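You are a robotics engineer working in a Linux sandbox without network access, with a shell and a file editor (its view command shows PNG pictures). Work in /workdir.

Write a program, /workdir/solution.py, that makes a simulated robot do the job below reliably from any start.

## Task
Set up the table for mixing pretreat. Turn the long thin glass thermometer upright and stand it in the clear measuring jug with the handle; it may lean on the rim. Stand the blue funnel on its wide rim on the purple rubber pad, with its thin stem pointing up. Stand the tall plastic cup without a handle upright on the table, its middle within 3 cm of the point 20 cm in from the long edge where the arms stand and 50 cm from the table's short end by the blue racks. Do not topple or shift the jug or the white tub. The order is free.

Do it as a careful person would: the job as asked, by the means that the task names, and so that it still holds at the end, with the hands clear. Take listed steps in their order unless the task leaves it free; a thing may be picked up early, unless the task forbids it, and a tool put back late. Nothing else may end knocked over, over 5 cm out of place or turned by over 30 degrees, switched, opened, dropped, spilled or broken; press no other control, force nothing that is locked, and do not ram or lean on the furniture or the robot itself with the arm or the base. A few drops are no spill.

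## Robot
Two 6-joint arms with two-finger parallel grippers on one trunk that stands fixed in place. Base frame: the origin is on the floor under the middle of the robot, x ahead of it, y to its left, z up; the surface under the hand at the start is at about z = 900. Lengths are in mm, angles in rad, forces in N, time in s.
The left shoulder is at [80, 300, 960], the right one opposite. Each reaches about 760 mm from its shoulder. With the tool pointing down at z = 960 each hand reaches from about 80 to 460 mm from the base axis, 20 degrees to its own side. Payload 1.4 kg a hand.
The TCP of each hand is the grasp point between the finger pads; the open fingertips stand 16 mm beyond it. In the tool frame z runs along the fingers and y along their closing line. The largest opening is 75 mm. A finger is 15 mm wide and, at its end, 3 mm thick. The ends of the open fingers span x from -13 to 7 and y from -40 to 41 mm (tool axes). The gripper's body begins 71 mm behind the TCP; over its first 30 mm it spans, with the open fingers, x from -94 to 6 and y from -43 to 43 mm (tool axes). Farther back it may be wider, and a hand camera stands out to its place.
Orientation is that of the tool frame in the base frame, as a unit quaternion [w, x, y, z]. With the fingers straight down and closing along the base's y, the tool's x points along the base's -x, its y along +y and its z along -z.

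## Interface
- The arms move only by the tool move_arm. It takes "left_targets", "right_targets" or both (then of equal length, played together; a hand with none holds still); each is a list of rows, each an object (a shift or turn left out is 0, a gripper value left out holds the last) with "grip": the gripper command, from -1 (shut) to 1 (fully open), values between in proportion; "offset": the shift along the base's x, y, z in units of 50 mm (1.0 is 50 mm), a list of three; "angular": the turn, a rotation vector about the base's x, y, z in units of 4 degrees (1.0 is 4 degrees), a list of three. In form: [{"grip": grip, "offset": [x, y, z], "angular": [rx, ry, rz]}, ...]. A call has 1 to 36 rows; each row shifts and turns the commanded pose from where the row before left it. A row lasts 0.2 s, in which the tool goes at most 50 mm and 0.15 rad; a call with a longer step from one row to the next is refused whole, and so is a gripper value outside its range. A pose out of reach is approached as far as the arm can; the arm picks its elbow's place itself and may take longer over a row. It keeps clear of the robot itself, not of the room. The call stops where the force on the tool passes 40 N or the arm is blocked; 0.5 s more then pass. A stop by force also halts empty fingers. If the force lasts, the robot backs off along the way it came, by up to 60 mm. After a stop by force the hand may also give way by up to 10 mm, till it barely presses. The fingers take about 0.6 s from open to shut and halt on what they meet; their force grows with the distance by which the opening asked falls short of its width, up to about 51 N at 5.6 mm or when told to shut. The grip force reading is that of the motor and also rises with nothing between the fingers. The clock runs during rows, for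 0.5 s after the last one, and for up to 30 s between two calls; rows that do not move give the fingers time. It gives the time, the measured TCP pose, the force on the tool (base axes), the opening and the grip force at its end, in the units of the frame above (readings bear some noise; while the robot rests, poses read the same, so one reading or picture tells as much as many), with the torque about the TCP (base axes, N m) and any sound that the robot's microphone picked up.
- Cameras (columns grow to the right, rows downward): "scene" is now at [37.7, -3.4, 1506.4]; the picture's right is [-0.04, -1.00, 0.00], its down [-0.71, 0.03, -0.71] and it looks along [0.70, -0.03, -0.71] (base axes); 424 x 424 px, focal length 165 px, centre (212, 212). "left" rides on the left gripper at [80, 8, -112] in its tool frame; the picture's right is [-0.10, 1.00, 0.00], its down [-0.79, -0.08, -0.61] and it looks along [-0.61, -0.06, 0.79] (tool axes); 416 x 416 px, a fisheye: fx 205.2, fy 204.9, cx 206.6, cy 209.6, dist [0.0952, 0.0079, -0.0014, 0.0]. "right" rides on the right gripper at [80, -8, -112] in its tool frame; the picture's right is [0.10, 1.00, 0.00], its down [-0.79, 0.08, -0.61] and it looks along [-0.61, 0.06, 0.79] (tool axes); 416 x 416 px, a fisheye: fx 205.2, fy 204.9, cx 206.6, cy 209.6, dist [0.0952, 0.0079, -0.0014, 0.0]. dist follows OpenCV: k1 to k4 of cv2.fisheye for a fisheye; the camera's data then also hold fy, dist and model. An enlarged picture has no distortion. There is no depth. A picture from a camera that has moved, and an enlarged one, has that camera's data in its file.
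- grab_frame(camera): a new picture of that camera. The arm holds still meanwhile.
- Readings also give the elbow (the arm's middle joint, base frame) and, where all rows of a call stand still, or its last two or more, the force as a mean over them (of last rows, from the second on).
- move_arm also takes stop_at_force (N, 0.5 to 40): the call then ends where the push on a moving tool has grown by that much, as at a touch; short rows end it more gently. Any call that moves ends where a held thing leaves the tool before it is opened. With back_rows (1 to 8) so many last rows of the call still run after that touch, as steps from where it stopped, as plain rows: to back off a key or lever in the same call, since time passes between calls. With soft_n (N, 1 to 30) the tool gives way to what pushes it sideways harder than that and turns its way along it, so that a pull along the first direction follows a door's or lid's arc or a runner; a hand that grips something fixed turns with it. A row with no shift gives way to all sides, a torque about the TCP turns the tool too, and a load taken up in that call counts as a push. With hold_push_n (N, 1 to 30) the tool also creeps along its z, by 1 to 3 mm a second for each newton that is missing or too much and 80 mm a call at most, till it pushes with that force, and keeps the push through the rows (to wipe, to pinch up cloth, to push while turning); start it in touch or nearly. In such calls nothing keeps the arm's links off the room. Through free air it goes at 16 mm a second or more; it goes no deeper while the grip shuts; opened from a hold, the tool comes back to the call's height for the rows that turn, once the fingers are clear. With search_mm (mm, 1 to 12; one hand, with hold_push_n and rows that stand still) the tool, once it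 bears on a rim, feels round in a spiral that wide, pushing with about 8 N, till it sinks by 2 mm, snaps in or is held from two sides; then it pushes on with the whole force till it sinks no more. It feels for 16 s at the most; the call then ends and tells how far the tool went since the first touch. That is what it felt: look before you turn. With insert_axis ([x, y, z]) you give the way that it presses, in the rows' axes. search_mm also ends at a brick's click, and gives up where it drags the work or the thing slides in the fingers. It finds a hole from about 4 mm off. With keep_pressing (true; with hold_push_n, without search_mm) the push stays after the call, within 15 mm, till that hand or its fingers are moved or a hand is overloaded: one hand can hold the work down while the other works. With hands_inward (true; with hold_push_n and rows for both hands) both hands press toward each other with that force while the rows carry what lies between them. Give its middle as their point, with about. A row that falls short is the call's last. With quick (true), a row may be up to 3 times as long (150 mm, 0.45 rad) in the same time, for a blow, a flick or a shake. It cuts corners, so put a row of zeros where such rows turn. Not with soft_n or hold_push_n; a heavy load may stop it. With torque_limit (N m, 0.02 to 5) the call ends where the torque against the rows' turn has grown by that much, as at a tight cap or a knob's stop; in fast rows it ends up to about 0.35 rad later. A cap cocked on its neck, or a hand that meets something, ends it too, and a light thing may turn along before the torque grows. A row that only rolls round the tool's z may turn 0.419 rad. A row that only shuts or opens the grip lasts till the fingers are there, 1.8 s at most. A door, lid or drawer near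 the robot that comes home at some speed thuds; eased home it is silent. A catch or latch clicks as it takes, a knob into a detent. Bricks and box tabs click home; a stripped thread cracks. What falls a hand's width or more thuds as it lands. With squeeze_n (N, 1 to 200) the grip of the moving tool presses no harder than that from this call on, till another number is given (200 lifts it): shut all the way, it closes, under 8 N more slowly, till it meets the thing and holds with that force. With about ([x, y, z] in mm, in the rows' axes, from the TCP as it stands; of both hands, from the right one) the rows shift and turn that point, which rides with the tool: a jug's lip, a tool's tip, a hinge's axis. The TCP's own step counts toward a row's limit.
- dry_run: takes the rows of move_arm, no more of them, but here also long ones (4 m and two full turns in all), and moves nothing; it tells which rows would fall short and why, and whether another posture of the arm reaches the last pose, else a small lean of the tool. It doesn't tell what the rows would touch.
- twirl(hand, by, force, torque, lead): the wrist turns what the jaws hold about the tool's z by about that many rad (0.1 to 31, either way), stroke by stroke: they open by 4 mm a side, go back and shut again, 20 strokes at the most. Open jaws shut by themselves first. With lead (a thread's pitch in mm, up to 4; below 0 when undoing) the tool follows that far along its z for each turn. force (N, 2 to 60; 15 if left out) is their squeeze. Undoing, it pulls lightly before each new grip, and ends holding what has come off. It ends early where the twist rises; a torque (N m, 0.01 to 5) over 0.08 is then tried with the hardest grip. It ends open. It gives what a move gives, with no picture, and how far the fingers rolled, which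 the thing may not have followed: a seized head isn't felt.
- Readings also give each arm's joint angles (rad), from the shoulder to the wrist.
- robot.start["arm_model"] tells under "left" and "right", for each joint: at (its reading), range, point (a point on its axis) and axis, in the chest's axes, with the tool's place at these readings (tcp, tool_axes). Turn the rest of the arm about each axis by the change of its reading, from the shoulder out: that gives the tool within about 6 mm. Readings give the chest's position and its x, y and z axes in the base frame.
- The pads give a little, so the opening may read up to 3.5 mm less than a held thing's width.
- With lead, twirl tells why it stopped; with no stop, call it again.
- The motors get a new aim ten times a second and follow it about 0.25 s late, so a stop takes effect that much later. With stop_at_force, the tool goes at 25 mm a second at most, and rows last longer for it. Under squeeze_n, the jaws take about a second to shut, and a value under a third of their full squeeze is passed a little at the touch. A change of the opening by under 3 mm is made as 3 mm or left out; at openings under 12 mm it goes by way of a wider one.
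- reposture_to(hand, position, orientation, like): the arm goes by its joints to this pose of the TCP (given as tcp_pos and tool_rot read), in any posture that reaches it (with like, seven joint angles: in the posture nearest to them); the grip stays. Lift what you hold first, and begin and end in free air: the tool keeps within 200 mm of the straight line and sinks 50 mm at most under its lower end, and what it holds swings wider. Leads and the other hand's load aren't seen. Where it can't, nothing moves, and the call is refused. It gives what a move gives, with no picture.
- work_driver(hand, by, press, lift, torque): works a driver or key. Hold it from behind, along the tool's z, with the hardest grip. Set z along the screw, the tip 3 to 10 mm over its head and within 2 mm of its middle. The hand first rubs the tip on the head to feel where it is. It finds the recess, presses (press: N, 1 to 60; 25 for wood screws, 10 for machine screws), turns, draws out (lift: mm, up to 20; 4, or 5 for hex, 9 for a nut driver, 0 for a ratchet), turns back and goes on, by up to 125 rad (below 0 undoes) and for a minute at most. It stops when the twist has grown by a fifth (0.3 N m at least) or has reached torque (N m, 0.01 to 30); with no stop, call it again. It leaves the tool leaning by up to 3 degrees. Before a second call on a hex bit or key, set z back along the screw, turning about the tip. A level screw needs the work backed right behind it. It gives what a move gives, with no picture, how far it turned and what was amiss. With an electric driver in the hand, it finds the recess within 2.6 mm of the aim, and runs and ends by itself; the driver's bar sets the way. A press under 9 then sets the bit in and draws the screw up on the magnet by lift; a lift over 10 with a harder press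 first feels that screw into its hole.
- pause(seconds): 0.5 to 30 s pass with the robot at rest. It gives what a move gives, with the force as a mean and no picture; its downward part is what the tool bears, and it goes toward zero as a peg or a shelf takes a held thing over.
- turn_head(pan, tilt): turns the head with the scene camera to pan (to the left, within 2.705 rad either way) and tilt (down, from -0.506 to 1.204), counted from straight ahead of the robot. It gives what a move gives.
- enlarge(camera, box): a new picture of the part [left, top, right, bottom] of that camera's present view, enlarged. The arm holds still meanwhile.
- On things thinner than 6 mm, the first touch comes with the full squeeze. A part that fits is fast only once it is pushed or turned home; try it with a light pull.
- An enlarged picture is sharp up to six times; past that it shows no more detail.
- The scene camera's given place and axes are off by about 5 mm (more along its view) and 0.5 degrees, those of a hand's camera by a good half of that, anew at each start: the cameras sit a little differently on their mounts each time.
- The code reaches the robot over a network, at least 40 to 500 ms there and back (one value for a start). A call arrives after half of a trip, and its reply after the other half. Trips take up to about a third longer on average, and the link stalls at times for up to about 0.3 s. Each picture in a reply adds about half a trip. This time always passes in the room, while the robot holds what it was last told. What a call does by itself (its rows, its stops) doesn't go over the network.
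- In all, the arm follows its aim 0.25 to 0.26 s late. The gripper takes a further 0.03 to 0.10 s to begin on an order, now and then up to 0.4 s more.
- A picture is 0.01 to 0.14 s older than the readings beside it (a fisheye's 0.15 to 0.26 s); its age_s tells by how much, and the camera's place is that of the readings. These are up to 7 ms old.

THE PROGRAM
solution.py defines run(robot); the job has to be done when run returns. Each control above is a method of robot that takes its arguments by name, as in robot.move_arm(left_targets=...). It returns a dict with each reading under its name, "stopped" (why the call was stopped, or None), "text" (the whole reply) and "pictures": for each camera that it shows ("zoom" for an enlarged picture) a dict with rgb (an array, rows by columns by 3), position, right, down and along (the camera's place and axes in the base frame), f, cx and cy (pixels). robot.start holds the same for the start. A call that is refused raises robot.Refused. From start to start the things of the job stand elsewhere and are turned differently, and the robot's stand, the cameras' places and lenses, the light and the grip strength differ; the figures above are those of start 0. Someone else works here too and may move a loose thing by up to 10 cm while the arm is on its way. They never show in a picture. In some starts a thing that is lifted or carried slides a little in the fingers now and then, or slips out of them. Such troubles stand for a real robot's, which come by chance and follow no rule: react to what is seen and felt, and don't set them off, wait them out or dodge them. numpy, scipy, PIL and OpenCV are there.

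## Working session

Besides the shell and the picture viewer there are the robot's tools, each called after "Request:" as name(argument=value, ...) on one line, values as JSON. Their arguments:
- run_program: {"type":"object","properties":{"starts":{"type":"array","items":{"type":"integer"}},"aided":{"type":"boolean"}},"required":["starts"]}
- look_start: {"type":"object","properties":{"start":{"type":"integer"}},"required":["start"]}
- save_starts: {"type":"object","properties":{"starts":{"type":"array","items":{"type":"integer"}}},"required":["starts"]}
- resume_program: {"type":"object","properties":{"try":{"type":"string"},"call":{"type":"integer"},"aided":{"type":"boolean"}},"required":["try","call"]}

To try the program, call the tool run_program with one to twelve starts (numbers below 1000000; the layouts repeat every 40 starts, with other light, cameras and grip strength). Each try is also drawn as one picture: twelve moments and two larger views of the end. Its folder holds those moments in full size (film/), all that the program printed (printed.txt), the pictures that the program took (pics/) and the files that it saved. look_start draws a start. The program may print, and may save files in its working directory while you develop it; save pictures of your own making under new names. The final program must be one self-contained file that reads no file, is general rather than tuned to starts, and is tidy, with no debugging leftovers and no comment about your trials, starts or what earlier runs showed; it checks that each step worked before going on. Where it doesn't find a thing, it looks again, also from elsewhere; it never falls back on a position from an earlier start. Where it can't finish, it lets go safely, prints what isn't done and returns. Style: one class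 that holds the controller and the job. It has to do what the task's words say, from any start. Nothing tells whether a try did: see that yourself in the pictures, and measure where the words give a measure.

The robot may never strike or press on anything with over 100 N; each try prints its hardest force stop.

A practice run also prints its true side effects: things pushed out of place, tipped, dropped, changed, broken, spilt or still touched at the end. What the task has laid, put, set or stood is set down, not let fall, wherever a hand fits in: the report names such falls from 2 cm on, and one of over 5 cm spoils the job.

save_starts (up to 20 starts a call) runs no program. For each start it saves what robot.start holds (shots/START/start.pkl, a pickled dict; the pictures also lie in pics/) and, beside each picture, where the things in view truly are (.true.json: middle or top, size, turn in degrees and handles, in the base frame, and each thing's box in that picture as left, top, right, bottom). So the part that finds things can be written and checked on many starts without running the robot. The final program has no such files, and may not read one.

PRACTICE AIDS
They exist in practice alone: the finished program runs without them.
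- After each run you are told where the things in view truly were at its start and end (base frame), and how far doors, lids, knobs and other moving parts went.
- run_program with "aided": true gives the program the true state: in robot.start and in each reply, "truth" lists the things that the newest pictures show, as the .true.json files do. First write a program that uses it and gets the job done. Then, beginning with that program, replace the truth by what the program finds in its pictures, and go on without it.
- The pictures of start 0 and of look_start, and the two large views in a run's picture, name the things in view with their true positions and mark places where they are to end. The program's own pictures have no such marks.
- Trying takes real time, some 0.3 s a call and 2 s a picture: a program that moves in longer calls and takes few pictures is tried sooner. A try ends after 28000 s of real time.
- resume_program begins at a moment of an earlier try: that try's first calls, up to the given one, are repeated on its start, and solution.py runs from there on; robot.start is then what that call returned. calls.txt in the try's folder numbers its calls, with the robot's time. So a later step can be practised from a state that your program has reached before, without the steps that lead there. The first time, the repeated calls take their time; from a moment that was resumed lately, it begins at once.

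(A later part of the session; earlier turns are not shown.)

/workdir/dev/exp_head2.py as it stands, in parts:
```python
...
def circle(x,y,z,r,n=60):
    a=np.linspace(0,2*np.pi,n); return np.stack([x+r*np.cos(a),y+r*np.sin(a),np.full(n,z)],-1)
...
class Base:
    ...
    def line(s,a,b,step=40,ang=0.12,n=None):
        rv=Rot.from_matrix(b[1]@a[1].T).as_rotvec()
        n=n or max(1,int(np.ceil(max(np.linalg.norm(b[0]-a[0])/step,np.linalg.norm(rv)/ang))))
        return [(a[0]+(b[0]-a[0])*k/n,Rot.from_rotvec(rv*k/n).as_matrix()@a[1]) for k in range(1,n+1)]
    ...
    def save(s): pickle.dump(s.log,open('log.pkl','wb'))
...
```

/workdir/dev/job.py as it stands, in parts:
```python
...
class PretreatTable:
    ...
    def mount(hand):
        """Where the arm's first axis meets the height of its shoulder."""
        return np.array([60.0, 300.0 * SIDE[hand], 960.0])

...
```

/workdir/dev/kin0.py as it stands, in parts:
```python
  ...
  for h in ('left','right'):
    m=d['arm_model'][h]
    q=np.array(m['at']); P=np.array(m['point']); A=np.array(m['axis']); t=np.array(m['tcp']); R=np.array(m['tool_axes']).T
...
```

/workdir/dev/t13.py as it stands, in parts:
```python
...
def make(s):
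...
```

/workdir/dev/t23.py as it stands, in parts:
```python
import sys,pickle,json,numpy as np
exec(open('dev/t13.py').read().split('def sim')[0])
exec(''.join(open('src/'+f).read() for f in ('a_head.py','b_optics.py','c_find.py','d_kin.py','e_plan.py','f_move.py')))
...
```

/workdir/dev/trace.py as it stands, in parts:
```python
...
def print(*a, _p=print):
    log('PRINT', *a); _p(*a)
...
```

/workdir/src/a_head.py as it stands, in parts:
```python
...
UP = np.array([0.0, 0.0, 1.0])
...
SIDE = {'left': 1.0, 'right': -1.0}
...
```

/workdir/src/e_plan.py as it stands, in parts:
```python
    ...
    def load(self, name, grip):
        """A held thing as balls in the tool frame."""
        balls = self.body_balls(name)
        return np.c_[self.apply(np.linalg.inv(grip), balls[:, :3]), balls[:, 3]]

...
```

View /workdir/m.png

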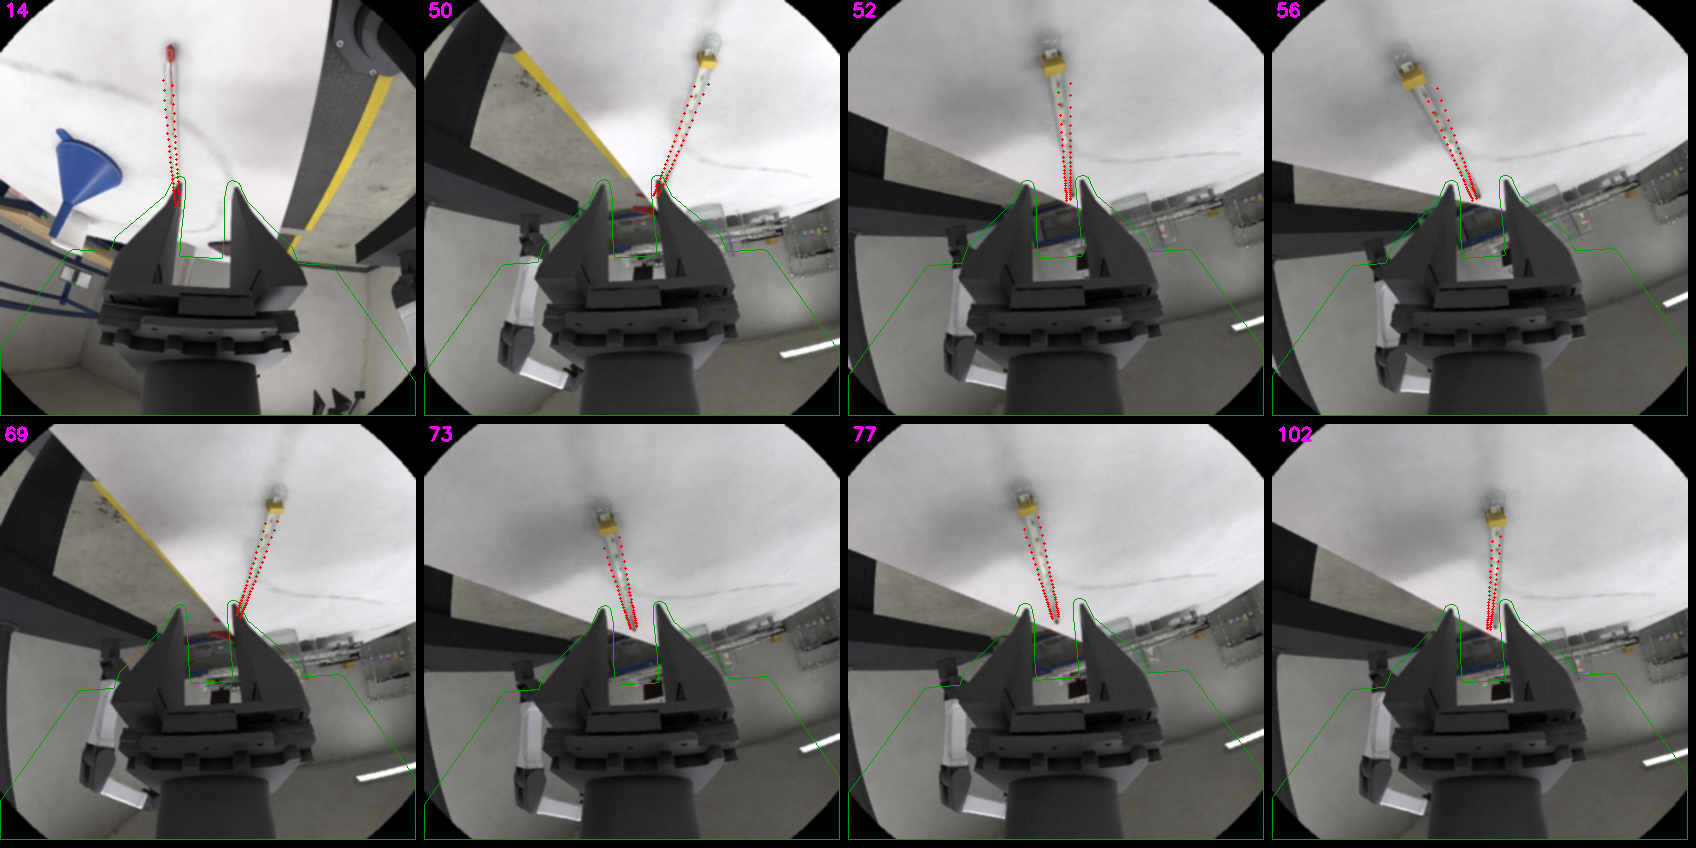

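```bash
cd /workdir && cat > dev/t24.py <<'E'
import sys,pickle,json,numpy as np
exec(open('dev/t13.py').read().split('def sim')[0])
np.set_printoptions(precision=0,suppress=True,linewidth=200)
st=pickle.load(open('shots/0/start.pkl','rb')); print([j['range'] for j in st['arm_model']['left']['joints']] if 'joints' in st['arm_model']['left'] else st['arm_model']['left'])
import cv2
ims=[]
for s in range(40):
    J=make(s); D=np.linalg.norm((J.scene['cup']-J.mount('left'))[:2]); F=min(np.linalg.norm((J.scene['funnel']-J.mount(h))[:2]) for h in SIDE)
    if D>705 or F>735: print(s,'D %.0f F %.0f'%(D,F),J.corner[:2],{k:(v if k not in('pad','rod') else v[0])[:2].round().astype(int).tolist() for k,v in J.scene.items()})
    if D>730:
        im=np.full((400,400,3),255,np.uint8); P=lambda p:(int(200-(p[1]-100)*0.4),int(400-p[0]*0.38))
        c=J.corner; cv2.rectangle(im,P(c),P(c+[760,-1000,0]),(0,0,0)); 
        for k,r,col in (('cup',48,(255,0,0)),('tub',47,(90,90,90)),('funnel',57,(0,0,255)),('jug',60,(0,160,0))): cv2.circle(im,P(J.scene[k]),int(r*0.39),col,2)
        p,w=J.scene['pad']; n=np.cross(w,UP); cv2.polylines(im,[np.array([P(p+a*75*w+b*42*n) for a,b in((1,1),(1,-1),(-1,-1),(-1,1))])],True,(160,0,160),2)
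        e,w=J.scene['rod']; cv2.line(im,P(e),P(e+300*w),(200,150,0),2); cv2.circle(im,P(J.mount('left')),5,(0,0,0),-1); cv2.circle(im,P(J.mount('left')),int(720*.39),(200,200,200),1); cv2.putText(im,'%d D%d'%(s,D),(5,395),0,0.5,(0,0,0)); ims.append(im)
from PIL import Image
Image.fromarray(np.vstack([np.hstack(ims[:4]),np.hstack(ims[4:8])])).save('m.png')
E
python3 dev/t24.py
```

```text
{'at': [-0.00471, 0.08255, 0.0, 1.52507, 1.5303, 1.56486, -0.00524], 'range': [[-2.58309, 3.01942], [-1.53589, 2.05949], [0.0, 0.0], [0.03491, 3.05433], [-1.53589, 1.53589], [0.03491, 3.10669], [-2.05949, 2.05949]], 'point': [[60.0, 300.0, -40.9], [80.0, 300.1, 0.0], [80.0, 300.1, 0.0], [101.8, 300.2, 263.1], [348.8, 301.3, 314.1], [388.6, 301.6, 240.2], [349.2, 301.2, 204.8]], 'axis': [[0.0, 0.0, -1.0], [-0.0048, 1.0, 0.0], [0.0, 0.0, 0.0], [-0.0048, 1.0, 0.0], [-0.0048, 1.0, 0.0], [1.0, 0.0048, 0.0038], [-0.0038, 0.0058, 1.0]], 'slides': [False, False, False, False, False, False, False], 'tcp': [305.7, 300.4, 73.6], 'tool_axes': [[-1.0, 0.0005, -0.0038], [0.0005, 1.0, -0.0058], [0.0038, -0.0058, -1.0]]}
1 D 618 F 748 [400. 400.] {'cup': [678, 287], 'funnel': [745, 0], 'jug': [566, -311], 'tub': [951, 19], 'pad': [491, 287], 'rod': [436, 93]}
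2 D 764 F 651 [300. 300.] {'cup': [815, 185], 'funnel': [682, -110], 'jug': [443, -495], 'tub': [920, -127], 'pad': [541, 85], 'rod': [816, -256]}
6 D 633 F 741 [450. 450.] {'cup': [692, 328], 'funnel': [749, -27], 'jug': [575, -390], 'tub': [991, 206], 'pad': [523, 258], 'rod': [555, -171]}
15 D 710 F 752 [300. 400.] {'cup': [746, 116], 'funnel': [783, -90], 'jug': [650, -349], 'tub': [1025, -9], 'pad': [579, 265], 'rod': [546, 146]}
16 D 739 F 644 [350. 550.] {'cup': [797, 249], 'funnel': [646, 32], 'jug': [465, -296], 'tub': [869, 26], 'pad': [605, 318], 'rod': [532, 85]}
17 D 764 F 675 [350. 350.] {'cup': [797, 100], 'funnel': [702, -92], 'jug': [699, -327], 'tub': [1040, -100], 'pad': [640, 201], 'rod': [476, -358]}
19 D 724 F 687 [400. 500.] {'cup': [780, 225], 'funnel': [697, -42], 'jug': [523, -254], 'tub': [937, 76], 'pad': [527, 326], 'rod': [566, -139]}
22 D 778 F 757 [400. 300.] {'cup': [827, 170], 'funnel': [800, -141], 'jug': [559, -420], 'tub': [977, 41], 'pad': [477, 209], 'rod': [547, 65]}
23 D 759 F 766 [300. 300.] {'cup': [796, 115], 'funnel': [825, -280], 'jug': [486, -493], 'tub': [1006, -31], 'pad': [516, 132], 'rod': [537, -93]}
24 D 737 F 633 [400. 500.] {'cup': [797, 325], 'funnel': [646, -62], 'jug': [648, -330], 'tub': [874, -20], 'pad': [619, 329], 'rod': [429, -137]}
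25 D 712 F 740 [300. 500.] {'cup': [766, 395], 'funnel': [747, -26], 'jug': [613, -275], 'tub': [936, 2], 'pad': [562, 292], 'rod': [513, 188]}
26 D 771 F 668 [400. 400.] {'cup': [831, 288], 'funnel': [686, -65], 'jug': [500, -327], 'tub': [932, -11], 'pad': [627, 180], 'rod': [522, -115]}
28 D 680 F 773 [350. 450.] {'cup': [708, 95], 'funnel': [804, -90], 'jug': [653, -320], 'tub': [916, 133], 'pad': [566, 330], 'rod': [391, -202]}
29 D 712 F 724 [450. 450.] {'cup': [772, 317], 'funnel': [772, 172], 'jug': [574, -333], 'tub': [966, 225], 'pad': [563, 322], 'rod': [419, 165]}
33 D 717 F 638 [350. 500.] {'cup': [772, 386], 'funnel': [662, 87], 'jug': [625, -313], 'tub': [994, 124], 'pad': [571, 267], 'rod': [512, 117]}
37 D 743 F 774 [400. 300.] {'cup': [786, 141], 'funnel': [775, 2], 'jug': [581, -386], 'tub': [952, -15], 'pad': [505, 199], 'rod': [643, 79]}
```

View /workdir/m.png

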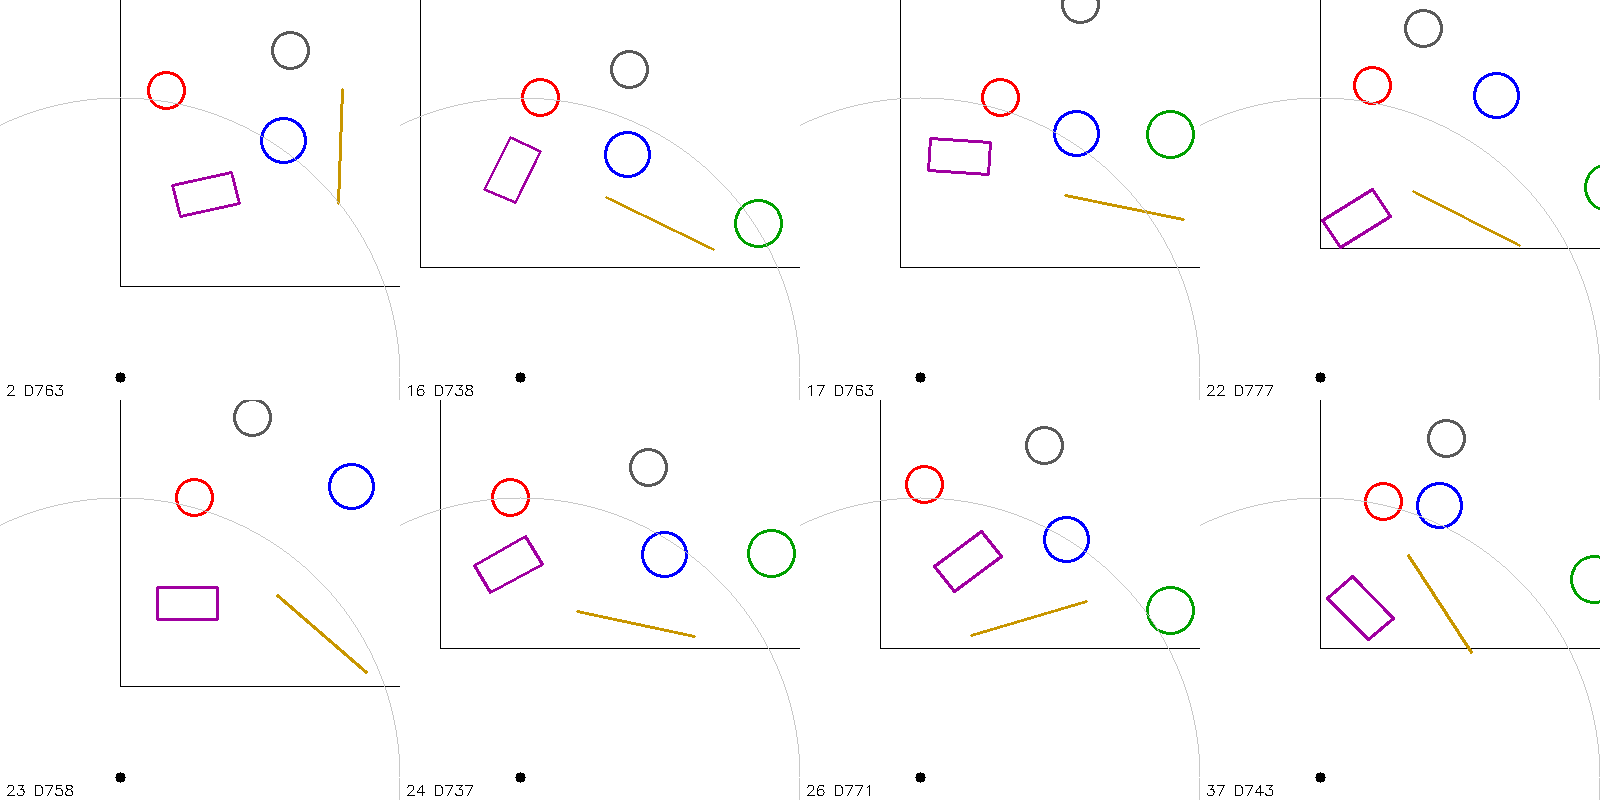

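```bash
cd /workdir && wc -l src/*.py && cat src/a_head.py src/b_optics.py src/c_find.py
```

```text
   77 src/a_head.py
  169 src/b_optics.py
  205 src/c_find.py
  189 src/d_kin.py
  209 src/e_plan.py
  122 src/f_move.py
  202 src/g_look.py
  233 src/h_job.py
 1406 total
"""Sets the table for mixing pretreat: thermometer into the jug, funnel onto the pad, cup onto its spot.

Lengths are in mm and angles in radians unless a name or comment says degrees.
"""
import itertools

import cv2
import numpy as np
from scipy.optimize import least_squares
from scipy.spatial.transform import Rotation

UP = np.array([0.0, 0.0, 1.0])
TABLE_Z = 900.0
TABLE_DEPTH = 766.0
WORK_LENGTH = 1000.0            # of free table, from the short end to the sleeve press
PRESS_TOP = 1045.0
SPOT_IN, SPOT_ALONG = 200.0, 500.0

# Turned things as (radius, height) from the foot up.
PROFILE = {
    'cup': [(35.0, 0.0), (47.0, 136.0), (48.7, 138.5)],
    'funnel': [(57.5, 0.0), (57.5, 4.0), (8.0, 70.0), (5.6, 125.0)],
    'jug': [(50.0, 0.0), (60.0, 145.0)],
    'tub': [(31.0, 0.0), (43.0, 98.0), (47.0, 98.1), (47.0, 108.0)],
}
MIN_MERIT = {'cup': 0.6, 'jug': 0.58, 'tub': 0.45}
SIGHT_MERIT = {'cup': 0.3, 'funnel': 0.45, 'rod': 0.45}
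PAD_SIZE = (150.0, 85.0, 12.0)
ROD_LENGTH, ROD_RADIUS = 300.0, 5.0
BULB_AT, COLLAR_AT = 8.5, 281.5     # from the thermometer's lower end

SIDE = {'left': 1.0, 'right': -1.0}
JOINT_LOW = np.array([-2.0, -1.50, 0.29, -1.50, -1.45, -2.02])
JOINT_HIGH = np.array([2.0, 2.02, 2.95, 1.50, 1.45, 2.02])
JOINT_FRICTION = np.array([0.001, 0.013, 0.010, 0.009, 0.0015, 0.001])
JOINT_PLAY = np.radians([0.6, 0.7, 0.9, 2.5, 2.5, 4.0])     # between a reading and the true angle
WRIST_TO_TCP = np.array([44.0, 0.0, 166.3])
HOME = np.array([1.22, -0.30, 1.20, 1.00, 0.0, 0.0])         # hand high and out to the side
MAX_OPENING = 75.0

# The hand as balls (x, y, z, radius) in the tool frame; a finger's y counts from its inner face.
FINGER_BALLS = np.array([(0, 1, 9, 7), (-4, 3, -8, 11), (-12, 6, -27, 18), (-14, 10, -52, 20), (-55, 8, -55, 24)], float)
HAND_BALLS = np.array([(-44, 0, -95, 50), (-44, 0, -135, 40), (-44, 0, -166, 42), (-88, 0, -166, 36),
                       (45, 0, -120, 20), (80, 0, -112, 18)], float)
ARM_RADIUS = 40.0

OPENING = {'cup': 28.0, 'funnel': 50.0, 'rod': 36.0}
SQUEEZE = {'cup': 25.0, 'funnel': 20.0, 'rod': 22.0}
CARRY_LIFT = 30.0
ROD_LEAN, ROD_OFF_MIDDLE = np.radians(8.0), 28.0
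OVER_JUG = 185.0                # of the thermometer's lower end, from the jug's floor
STOPOVER_COST = 6.0
MAX_TRANSFERS = 7               # of one thing

TASKS = {'cup': 'the cup does not stand on its spot', 'funnel': 'the funnel does not stand on the pad',
         'rod': 'the thermometer does not stand in the jug'}


class PretreatTable:
    """Looks at the table, plans one transfer, makes it, and looks again till all three things stand right."""

    class Trouble(Exception):
        """A step didn't work out."""

    def __init__(self, robot):
        self.robot = robot
        self.reading = robot.start
        self.aim = {hand: self.read_pose(hand) for hand in SIDE}    # the commanded poses
        self.play = {hand: np.zeros(6) for hand in SIDE}            # true joint angles less their readings
        self.head_error = np.zeros(6)
        self.lens = self.corner = self.inward = None
        self.scene = {}
        self.grips, self.grip_costs = {}, {}
        for name, grips in (('cup', self.cup_grips()), ('funnel', self.funnel_grips()), ('rod', self.rod_grips())):
            self.grips[name], self.grip_costs[name] = (np.array(column) for column in zip(*grips))
        self.mistrust = {(name, hand): np.zeros(len(grips)) for name, grips in self.grips.items() for hand in SIDE}

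    # ------------------------------------------------------------------ optics

    @staticmethod
    def unit(v):
        return v / np.maximum(np.linalg.norm(v, axis=-1, keepdims=True), 1e-9)

    @staticmethod
    def heading(angle):
        return np.stack([np.cos(angle), np.sin(angle), np.zeros_like(angle)], -1)

    @staticmethod
    def as_view(shot):
        """A picture with its camera; the colours are smoothed, and raised so that their logarithm is tame."""
        rgb = np.asarray(shot['rgb'], np.float32)
        return {'eye': np.array(shot['position'], float),
                'axes': np.array([shot['right'], shot['down'], shot['along']], float),
                'focal': np.array([shot['f'], shot.get('fy', shot['f'])], float),
                'centre': np.array([shot['cx'], shot['cy']], float),
                'dist': shot['dist'] if shot.get('model') == 'fisheye' else None,
                'rgb': cv2.GaussianBlur(rgb + 12, (0, 0), 0.8),
                'hidden': np.zeros(rgb.shape[:2], bool)}

    @staticmethod
    def displaced(view, change):
        """The view with its camera shifted by change[:3] and turned by change[3:6] degrees."""
        turn = Rotation.from_rotvec(change[3:6], degrees=True).as_matrix()
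        return dict(view, eye=view['eye'] + change[:3], axes=view['axes'] @ turn.T)

    @staticmethod
    def project(view, points):
        d = (np.asarray(points, float) - view['eye']) @ view['axes'].T
        if view['dist'] is None:
            return view['centre'] + view['focal'] * d[..., :2] / np.maximum(d[..., 2:], 1.0)
        r = np.maximum(np.linalg.norm(d[..., :2], axis=-1, keepdims=True), 1e-9)
        angle = np.arctan2(r, d[..., 2:])
        bent = angle * np.polyval([*view['dist'][::-1], 1.0], angle ** 2)
        return view['centre'] + view['focal'] * d[..., :2] * bent / r

    def ray(self, view, pixels):
        xy = (np.asarray(pixels, float) - view['centre']) / view['focal']
        depth = np.ones_like(xy[..., :1])
        if view['dist'] is not None:
            angle = bent = np.maximum(np.linalg.norm(xy, axis=-1, keepdims=True), 1e-9)
            for _ in range(8):
                angle = bent / np.polyval([*view['dist'][::-1], 1.0], angle ** 2)
            xy, depth = xy * np.sin(angle) / bent, np.cos(angle)
        return self.unit(np.concatenate([xy, depth], -1) @ view['axes'])

    def cast(self, view, pixels, height):
        """Where the pixels' rays come down to that height."""
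        d = self.ray(view, pixels)
        return view['eye'] + d * (height - view['eye'][2]) / np.minimum(d[..., 2:], -1e-3)

    @staticmethod
    def sample(image, pixels):
        """The image's values at a two-dimensional array of pixels."""
        grid = np.clip(pixels - 0.5, -9, 9999).astype(np.float32)
        return cv2.remap(image, grid[..., 0], grid[..., 1], cv2.INTER_LINEAR, borderMode=cv2.BORDER_REPLICATE)

    @staticmethod
    def in_sight(view, pixels):
        size = np.array(view['hidden'].shape[::-1])
        at = np.clip(pixels, 0, size - 1).astype(int)
        return ((pixels > 3) & (pixels < size - 3)).all(-1) & ~view['hidden'][at[..., 1], at[..., 0]]

    def trace(self, view, points, tangents):
        """Pixels of an outline and its outward normals in the picture."""
        pixels = self.project(view, points)
        along = self.unit(self.project(view, points + 0.1 * tangents) - pixels)
        return pixels, np.stack([-along[..., 1], along[..., 0]], -1)

    def segment(self, a, b, step):
        t = np.arange(0.5, np.linalg.norm(b - a) / step) * step
        way = self.unit(b - a)
        return a + np.outer(t, way), np.tile(way, (len(t), 1))

    def outline(self, name, foot, eye, step):
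        """Points and tangents of the outline of an upright turned thing, and of its top rim."""
        profile = np.array(PROFILE[name])
        offset = eye - foot
        far, bearing = np.hypot(*offset[:2]), np.arctan2(offset[1], offset[0])
        rises = np.diff(np.vstack([[0, 0], profile, [0, profile[-1, 1]]]), axis=0)
        points, tangents = [], []
        for k, (r, z) in enumerate(profile):
            a = np.linspace(0, 2 * np.pi, max(8, int(2 * np.pi * r / step)), endpoint=False)
            below, above = (dz * (far * np.cos(a - bearing) - r) > dr * (offset[2] - z) for dr, dz in rises[k:k + 2])
            convex = rises[k, 0] * rises[k + 1, 1] > rises[k, 1] * rises[k + 1, 0]
            shown = ((below != above) & convex) | (k == len(profile) - 1 and r > 10)
            points.append(r * self.heading(a[shown]) + z * UP)
            tangents.append(self.heading(a[shown] + np.pi / 2) * np.where(above & ~below, -1, 1)[shown, None]
                            * (-1 if k == len(profile) - 1 and offset[2] < z else 1))
        for (r, z), (dr, dz) in zip(profile[:-1], rises[1:-1]):
            cosine = (r + dr / dz * (offset[2] - z)) / far
            for side in (1, -1) if abs(cosine) < 1 and dz > step else ():
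                out = self.heading(bearing + side * np.arccos(cosine))
                p, t = self.segment(r * out + z * UP, (r + dr) * out + (z + dz) * UP, step)
                points.append(p)
                tangents.append(side * t)
        return foot + np.vstack(points), np.vstack(tangents)

    def support(self, view, points, tangents, blur):
        """How well each of many outlines runs along edges of the picture (up to 1)."""
        pixels, normals = self.trace(view, points, tangents)
        light = np.log(cv2.GaussianBlur(view['rgb'].mean(-1), (0, 0), blur))
        slope = self.sample(np.dstack(np.gradient(light)[::-1]), pixels)
        aligned, total = (slope * normals).sum(-1) ** 2, (slope ** 2).sum(-1)
        seen = self.in_sight(view, pixels)
        merit = ((2 * aligned - total) / (total + (0.007 / blur) ** 2) * seen).sum(1)
        return merit / np.maximum(seen.sum(1), 0.75 * seen.sum(1).max() + 1)

    def nearest_edges(self, view, pixels, normals, width):
        """For each pixel, how far along its normal the likeliest edge lies, and how well it shows (0 to 1)."""
        steps = np.arange(-np.ceil(2 * width) - 1, np.ceil(2 * width) + 1.1, 0.5)
        line = pixels[:, None] + steps[:, None] * normals[:, None]
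        sideways = 1.2 * (normals[:, None, ::-1] * [-1, 1])
        tone = sum(self.sample(view['rgb'], line + k * sideways) for k in (-1, 0, 1))
        tone /= tone.mean(1, keepdims=True) + 1
        slope = np.sqrt(((tone[:, 3:-1] - tone[:, 1:-3]) ** 2).mean(-1))
        left, mid, right, steps = slope[:, :-2], slope[:, 1:-1], slope[:, 2:], steps[3:-3]
        merit = ((mid >= left) & (mid > right)) * mid ** 2 / (mid ** 2 + 0.03 ** 2) * np.exp(-0.5 * (steps / width) ** 2)
        best = np.arange(len(merit)), merit.argmax(1)
        between = (left - right)[best] / np.minimum((left - 2 * mid + right)[best], -1e-9)
        return steps[best[1]] + 0.25 * np.clip(between, -2, 2), merit[best] * self.in_sight(view, pixels)

    def fit_edges(self, model, start, spread, widths, prior=None):
        """Adjusts parameters till the outlines that model(x, x_held) lists as (view, points, tangents) lie on edges.

        Returns the parameters and, for each outline, how well it is borne out (0 to 1).
        """
        x, spread = np.array(start, float), np.array(spread, float)
        prior = x.copy() if prior is None else prior
        for width in widths:
            parts = model(x, x)
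            traces = [self.trace(*part) for part in parts]
            found = [self.nearest_edges(part[0], *trace, width) for part, trace in zip(parts, traces)]
            gap, merit = (np.concatenate(column) for column in zip(*found))
            pixels, normals = (np.vstack(column) for column in zip(*traces))
            jacobian = np.array([
                ((np.vstack([self.project(v, p) for v, p, _ in model(x + nudge, x)]) - pixels) * normals).sum(1)
                for nudge in np.diag(0.01 * spread)]).T / (0.01 * spread)
            step = np.zeros(len(x))
            for _ in range(3):
                weight = merit / (1 + ((gap - jacobian @ step) / (0.7 * width)) ** 2) / (0.5 * (width + 1) ** 2)
                step = np.linalg.solve(jacobian.T @ (jacobian * weight[:, None]) + np.diag(spread ** -2),
                                       jacobian.T @ (weight * gap) + (prior - x) / spread ** 2)
            x += step
        seen = [max(self.in_sight(part[0], trace[0]).sum(), 12) for part, trace in zip(parts, traces)]
        return x, [merit.sum() / count for (_, merit), count in zip(found, seen)]

    def stitch(self, tiles):
        """One view from enlargements of the same picture, with their exposures matched."""
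        focal = tiles[0]['focal']
        corners = np.array([(np.array(c) - t['centre']) * focal / t['focal']
                            for t in tiles for c in ((0, 0), t['hidden'].shape[::-1])])
        centre, size = -corners.min(0), tuple(int(n) for n in np.ptp(corners, axis=0))
        total, weights = np.zeros((*size[::-1], 3), np.float32), np.zeros((*size[::-1], 1), np.float32)
        for tile in tiles:
            scale = focal / tile['focal']
            warp = np.c_[np.diag(scale), centre - scale * tile['centre'] + (scale - 1) / 2]
            tone = cv2.warpAffine(np.log(tile['rgb']), warp, size, borderMode=cv2.BORDER_REPLICATE)
            cover = cv2.dilate(cv2.warpAffine(np.ones(tile['hidden'].shape, np.uint8), warp, size), np.ones((5, 5)))
            weight = np.minimum(cv2.distanceTransform(cover, cv2.DIST_L1, 3), 200)[..., None] ** 2
            shared = (weights * weight)[..., 0] > 0
            if shared.any():
                tone += np.median(total[shared] / weights[shared] - tone[shared], axis=0)
            total += tone * weight
            weights += weight
        return dict(tiles[0], centre=centre, rgb=np.exp(total / np.maximum(weights, 1e-6)), hidden=weights[..., 0] < 5)

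    # ------------------------------------------------------------------ finding things

    def on_table(self, x, y):
        """The point x in from the near edge and y along from the short end."""
        return self.corner + np.multiply.outer(x, self.inward) + np.multiply.outer(y, np.cross(self.inward, UP))

    def edge_gap(self, points):
        """How far inside the free part of the table the points lie."""
        x, y = (points - self.corner) @ self.inward, (points - self.corner) @ np.cross(self.inward, UP)
        return np.minimum(np.minimum(x, TABLE_DEPTH - x), np.minimum(y, WORK_LENGTH - y))

    def table_edges(self, corner, inward):
        along = np.cross(inward, UP)
        far = corner + TABLE_DEPTH * inward
        return [self.segment(corner, corner + WORK_LENGTH * along, 12), self.segment(corner, far, 12),
                self.segment(far, far + WORK_LENGTH * along, 12)]

    def find_table(self, view):
        """Finds the table's corner by the racks, and how far the scene camera sits from where it is said to."""
        light = np.log(view['rgb'].mean(-1))

        def rise(points, way):
            inside, outside = (self.sample(light, self.project(view, points + k * np.array(way))) for k in (1, -1))
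            return np.clip(inside - outside, -0.1, 0.25).mean(1)

        xs, ys = np.arange(180.0, 620.0, 3.0), np.arange(50.0, 900.0, 3.0)
        lines = np.stack(np.broadcast_arrays(xs[:, None], np.linspace(-350, 200, 60), TABLE_Z), -1)
        far = rise(lines + [TABLE_DEPTH, 0, 0], (-18, 0, 0))
        near = xs[(rise(lines, (7, 0, 0)) + cv2.dilate(far, np.ones((15, 1)))[:, 0]).argmax()]
        lines = np.stack(np.broadcast_arrays(near + np.linspace(30, 720, 60), ys[:, None], TABLE_Z), -1)
        end = ys[(rise(lines, (0, -8, 0)) + rise(lines, (0, -30, 0))).argmax()]

        def model(x, _):
            edges = self.table_edges(np.array([x[6], x[7], TABLE_Z]), self.heading(x[8]))
            return [(self.displaced(view, x), *edge) for edge in edges]

        x, merits = self.fit_edges(model, [0] * 6 + [near, end, 0], [3, 3, 3, 0.4, 0.4, 0.4, 30, 30, 0.005],
                                   (8, 6, 4, 3, 2, 1.5, 1))
        if min(merits) < 0.35:
            return False
        self.head_error, self.corner, self.inward = x[:6], np.array([x[6], x[7], TABLE_Z]), self.heading(x[8])
        return True

    def tint(self, view):
        """The logarithm of the view's colours against that of the bare table."""
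        spots = self.on_table(*np.meshgrid(np.arange(10, TABLE_DEPTH, 15), np.arange(10, WORK_LENGTH, 15)))
        pixels = self.project(view, spots)
        tones = self.sample(view['rgb'], pixels)[self.in_sight(view, pixels)]
        if len(tones) < 20:
            tones = view['rgb'].reshape(-1, 3)
        return np.log(view['rgb'] / np.median(tones[tones.sum(1) >= np.median(tones.sum(1))], axis=0))

    def excess(self, view, colour):
        """By how much each pixel is of that colour; below zero where it isn't."""
        red, green, blue = np.moveaxis(self.tint(view), -1, 0)
        redness = np.minimum(red - green, red - blue) - 0.5 * np.abs(green - blue)
        return {'red': redness - 0.25, 'pale red': redness - 0.09, 'yellow': np.minimum(red - blue, green - blue) - 0.27,
                'blue': np.minimum(blue - red - 0.35, blue - green - 0.2), 'white': np.minimum(red, green) + 0.45,
                'purple': np.minimum(np.minimum(red, blue) - green - 0.08, -0.6 - green)}[colour]

    def patches(self, view, colour):
        """Patches of a colour as (strength, pixels), the strongest first."""
        excess = self.excess(view, colour)
        count, labels, stats, _ = cv2.connectedComponentsWithStats(((excess > 0) & ~view['hidden']).astype(np.uint8))
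        strengths = np.bincount(labels.ravel(), np.maximum(excess, 0).ravel(), count)
        order = [k for k in np.argsort(-strengths) if k > 0 and stats[k, cv2.CC_STAT_AREA] >= 3]
        return [(strengths[k], np.argwhere(labels == k)[:, ::-1] + 0.5) for k in order[:60]]

    def rank_places(self, view, name, feet):
        """How well the outline of an upright cup, jug or tub shows with its foot at each of these places."""
        (r0, _), (r1, height), (rim, top) = PROFILE[name][0], PROFILE[name][1], PROFILE[name][-1]
        offset = view['eye'] - feet
        bearing = np.arctan2(offset[:, 1], offset[:, 0])[:, None]
        half = np.arccos(np.clip((r0 + (r1 - r0) / height * offset[:, 2:]) / np.hypot(offset[:, :1], offset[:, 1:2]), -1, 1))
        around = np.linspace(0, 2 * np.pi, 16, endpoint=False)
        up = np.linspace(0.08, 0.88, 7)[:, None]
        left, right, base = self.heading(bearing + half), self.heading(bearing - half), bearing + half * np.linspace(-1, 1, 9)
        wall = [(out * (r0 + (r1 - r0) * up) + height * up * UP, out * (r1 - r0) + height * UP + 0 * up) for out in (left, right)]
        rings = [(r0 * self.heading(base), self.heading(base + np.pi / 2)),
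                 (rim * self.heading(bearing + around) + top * UP, self.heading(bearing + around + np.pi / 2))]
        points, tangents = (np.concatenate(column, axis=1) for column in zip(*wall, *rings))
        return self.support(view, feet[:, None] + points, tangents, 0.9)

    def fit_upright(self, view, name, foot):
        """The foot of an upright thing that stands about there, and how well its outline shows."""
        def model(x, held):
            points, tangents = self.outline(name, np.append(held, foot[2]), view['eye'], 4)
            return [(view, points + np.append(x - held, 0), tangents)]

        scale = view['focal'][0] / np.linalg.norm(foot - view['eye'])
        x, (merit,) = self.fit_edges(model, foot[:2], [15, 15], [max(1.2, scale * w) for w in (8, 5, 3, 2, 1.5, 1.5)])
        return np.append(x, foot[2]), merit

    def masked(self, view, *bodies):
        """The view with the pictures of these convex sets of points marked as hidden."""
        hidden = view['hidden'].astype(np.uint8)
        for points in bodies:
            hull = cv2.convexHull(np.clip(self.project(view, points), -3000, 3000).astype(np.int32))
            cv2.fillConvexPoly(hidden, hull, 1)
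            cv2.polylines(hidden, [hull], True, 1, 7)
        return dict(view, hidden=hidden > 0)

    def without(self, view, name, foot):
        """The view with an upright thing marked as hidden."""
        rings = [foot + r * self.heading(np.linspace(0, 2 * np.pi, 24)) + z * UP for r, z in PROFILE[name]]
        return self.masked(view, *(np.vstack(pair) for pair in zip(rings, rings[1:])))

    def find_vessel(self, view, name, taken, near=None):
        """The foot of the upright cup, jug or tub; it doesn't share a place with any of the feet in taken."""
        feet = self.on_table(*np.meshgrid(np.arange(25, TABLE_DEPTH - 20, 5), np.arange(25, WORK_LENGTH, 6))).reshape(-1, 3)
        if near is not None:
            feet = feet[np.linalg.norm(feet - near, axis=1) < 130]
        for foot in taken:
            feet = feet[np.linalg.norm(feet - foot, axis=1) > 70]
        merits, leads = self.rank_places(view, name, feet), []
        for _ in range(3):
            best = feet[merits.argmax()]
            leads.append(self.fit_upright(view, name, best)[0])
            merits[np.linalg.norm(feet - best, axis=1) < 30] = -1
        merits = self.rank_places(view, name, np.array(leads))
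        return leads[merits.argmax()] if merits.max() > MIN_MERIT[name] else None

    def find_funnel(self, view, pad):
        """The foot of the funnel where it stands on its rim, on the table or on the pad."""
        for _, pixels in self.patches(view, 'blue'):
            middle = self.cast(view, pixels.mean(0), TABLE_Z + 25)
            area = len(pixels) * (np.linalg.norm(middle - view['eye']) / view['focal'][0]) ** 2
            if self.edge_gap(middle) > 0 and 3000 < area < 16000:
                on_pad = pad is not None and self.pad_gap(pad, middle) < 40
                foot, merit = self.fit_upright(view, 'funnel', np.append(middle[:2], TABLE_Z + on_pad * PAD_SIZE[2]))
                if merit > 0.55:
                    return foot
        return None

    def pad_gap(self, pad, point):
        """How far the point lies outside the pad, seen from above; below zero inside it."""
        offset = point - pad[0]
        return np.maximum(abs(offset @ pad[1]) - PAD_SIZE[0] / 2, abs(offset @ np.cross(pad[1], UP)) - PAD_SIZE[1] / 2)

    def find_pad(self, view):
        """The middle of the pad's top and the direction of its length: where it covers most purple and least bare table."""
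        step = 2.5
        spots = self.on_table(*np.meshgrid(np.arange(0, TABLE_DEPTH, step), np.arange(0, WORK_LENGTH, step))) + PAD_SIZE[2] * UP
        pixels = self.project(view, spots - 4 * UP)
        purple, white = ((self.sample(self.excess(view, colour), pixels) > 0) & self.in_sight(view, pixels) for colour in ('purple', 'white'))
        votes = cv2.morphologyEx(purple.astype(np.float32), cv2.MORPH_OPEN, np.ones((2, 2))) - white
        around = spots[:73, :73] - spots[36, 36]
        best = 1200 / step ** 2, None
        for way in self.heading(np.radians(np.arange(0.0, 180.0, 4.0))):
            cover = cv2.filter2D(votes, -1, (self.pad_gap((0, way), around) < 2).astype(np.float32), borderType=cv2.BORDER_CONSTANT)
            if cover.max() > best[0]:
                best = cover.max(), (spots[cover > 0.98 * cover.max()].mean(0), way)
        return best[1]

    def find_lying_rod(self, view):
        """The lower end of the thermometer and its direction, where it lies on the table."""
        marks = []
        for colour in ('red', 'yellow'):
            spots = [(strength, self.cast(view, pixels.mean(0), TABLE_Z + ROD_RADIUS), len(pixels))
                     for strength, pixels in self.patches(view, colour)]
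            marks.append([(strength, p) for strength, p, count in spots if self.edge_gap(p) > -100
                          and count * (np.linalg.norm(p - view['eye']) / view['focal'][0]) ** 2 < 700])
        pairs = [(a * b, bulb, collar) for a, bulb in marks[0] for b, collar in marks[1]
                 if abs(np.linalg.norm(collar - bulb) - COLLAR_AT + BULB_AT) < 20 and self.edge_gap((bulb + collar) / 2) > 0]
        if not pairs:
            return None
        _, bulb, collar = max(pairs, key=lambda pair: pair[0])
        way = self.unit(collar - bulb)
        return (bulb + collar) / 2 - way * (BULB_AT + COLLAR_AT) / 2, way

    def find_standing_rod(self, view, jug):
        """The lower end of the thermometer and its direction, where it stands in the jug."""
        bulbs = [self.cast(view, pixels.mean(0), TABLE_Z + 13) for _, pixels in self.patches(view, 'pale red')]
        collars = [self.ray(view, pixels.mean(0)) for _, pixels in self.patches(view, 'yellow')]
        for bulb, ray in itertools.product([b for b in bulbs if np.hypot(*(b - jug)[:2]) < 54], collars):
            nearest = (bulb - view['eye']) @ ray
            spare = (COLLAR_AT - BULB_AT) ** 2 - np.sum((view['eye'] + nearest * ray - bulb) ** 2)
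            for side in (-1, 1) if spare > 0 else ():
                way = self.unit(view['eye'] + (nearest + side * np.sqrt(spare)) * ray - bulb)
                if way[2] > 0.75 and np.hypot(*(bulb + way * 132 / way[2] - jug)[:2]) < 68:
                    return bulb - BULB_AT * way, way
        return None

    def fit_marks(self, view, marks, spread, doubt, bulb='red'):
        """Adjusts parameters till bulb and collar, which marks(x) gives, are where the picture shows them.

        Looks up to about doubt mm from where they are expected. Returns the parameters and the colours that were seen.
        """
        x, seen = np.zeros(len(spread)), {}
        for k, colour in enumerate((bulb, 'yellow')):
            expected = marks(x)[k]
            scale = view['focal'][0] / np.linalg.norm(expected - view['eye'])
            spots = [(strength / scale ** 2, pixels.mean(0)) for strength, pixels in self.patches(view, colour)
                     if len(pixels) < 700 * scale ** 2]
            weights = [strength * np.exp(-2 * np.sum((at - self.project(view, expected)) ** 2) / (scale * doubt) ** 2)
                       for strength, at in spots]
            if spots and max(weights) > 1:
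                seen[colour] = k, spots[np.argmax(weights)][1], scale

        def misfit(x):
            pixels = self.project(view, marks(x * spread))
            return np.concatenate([x] + [(pixels[k] - at) / (1.5 * scale) for k, at, scale in seen.values()])

        return least_squares(misfit, x).x * spread, list(seen)
```

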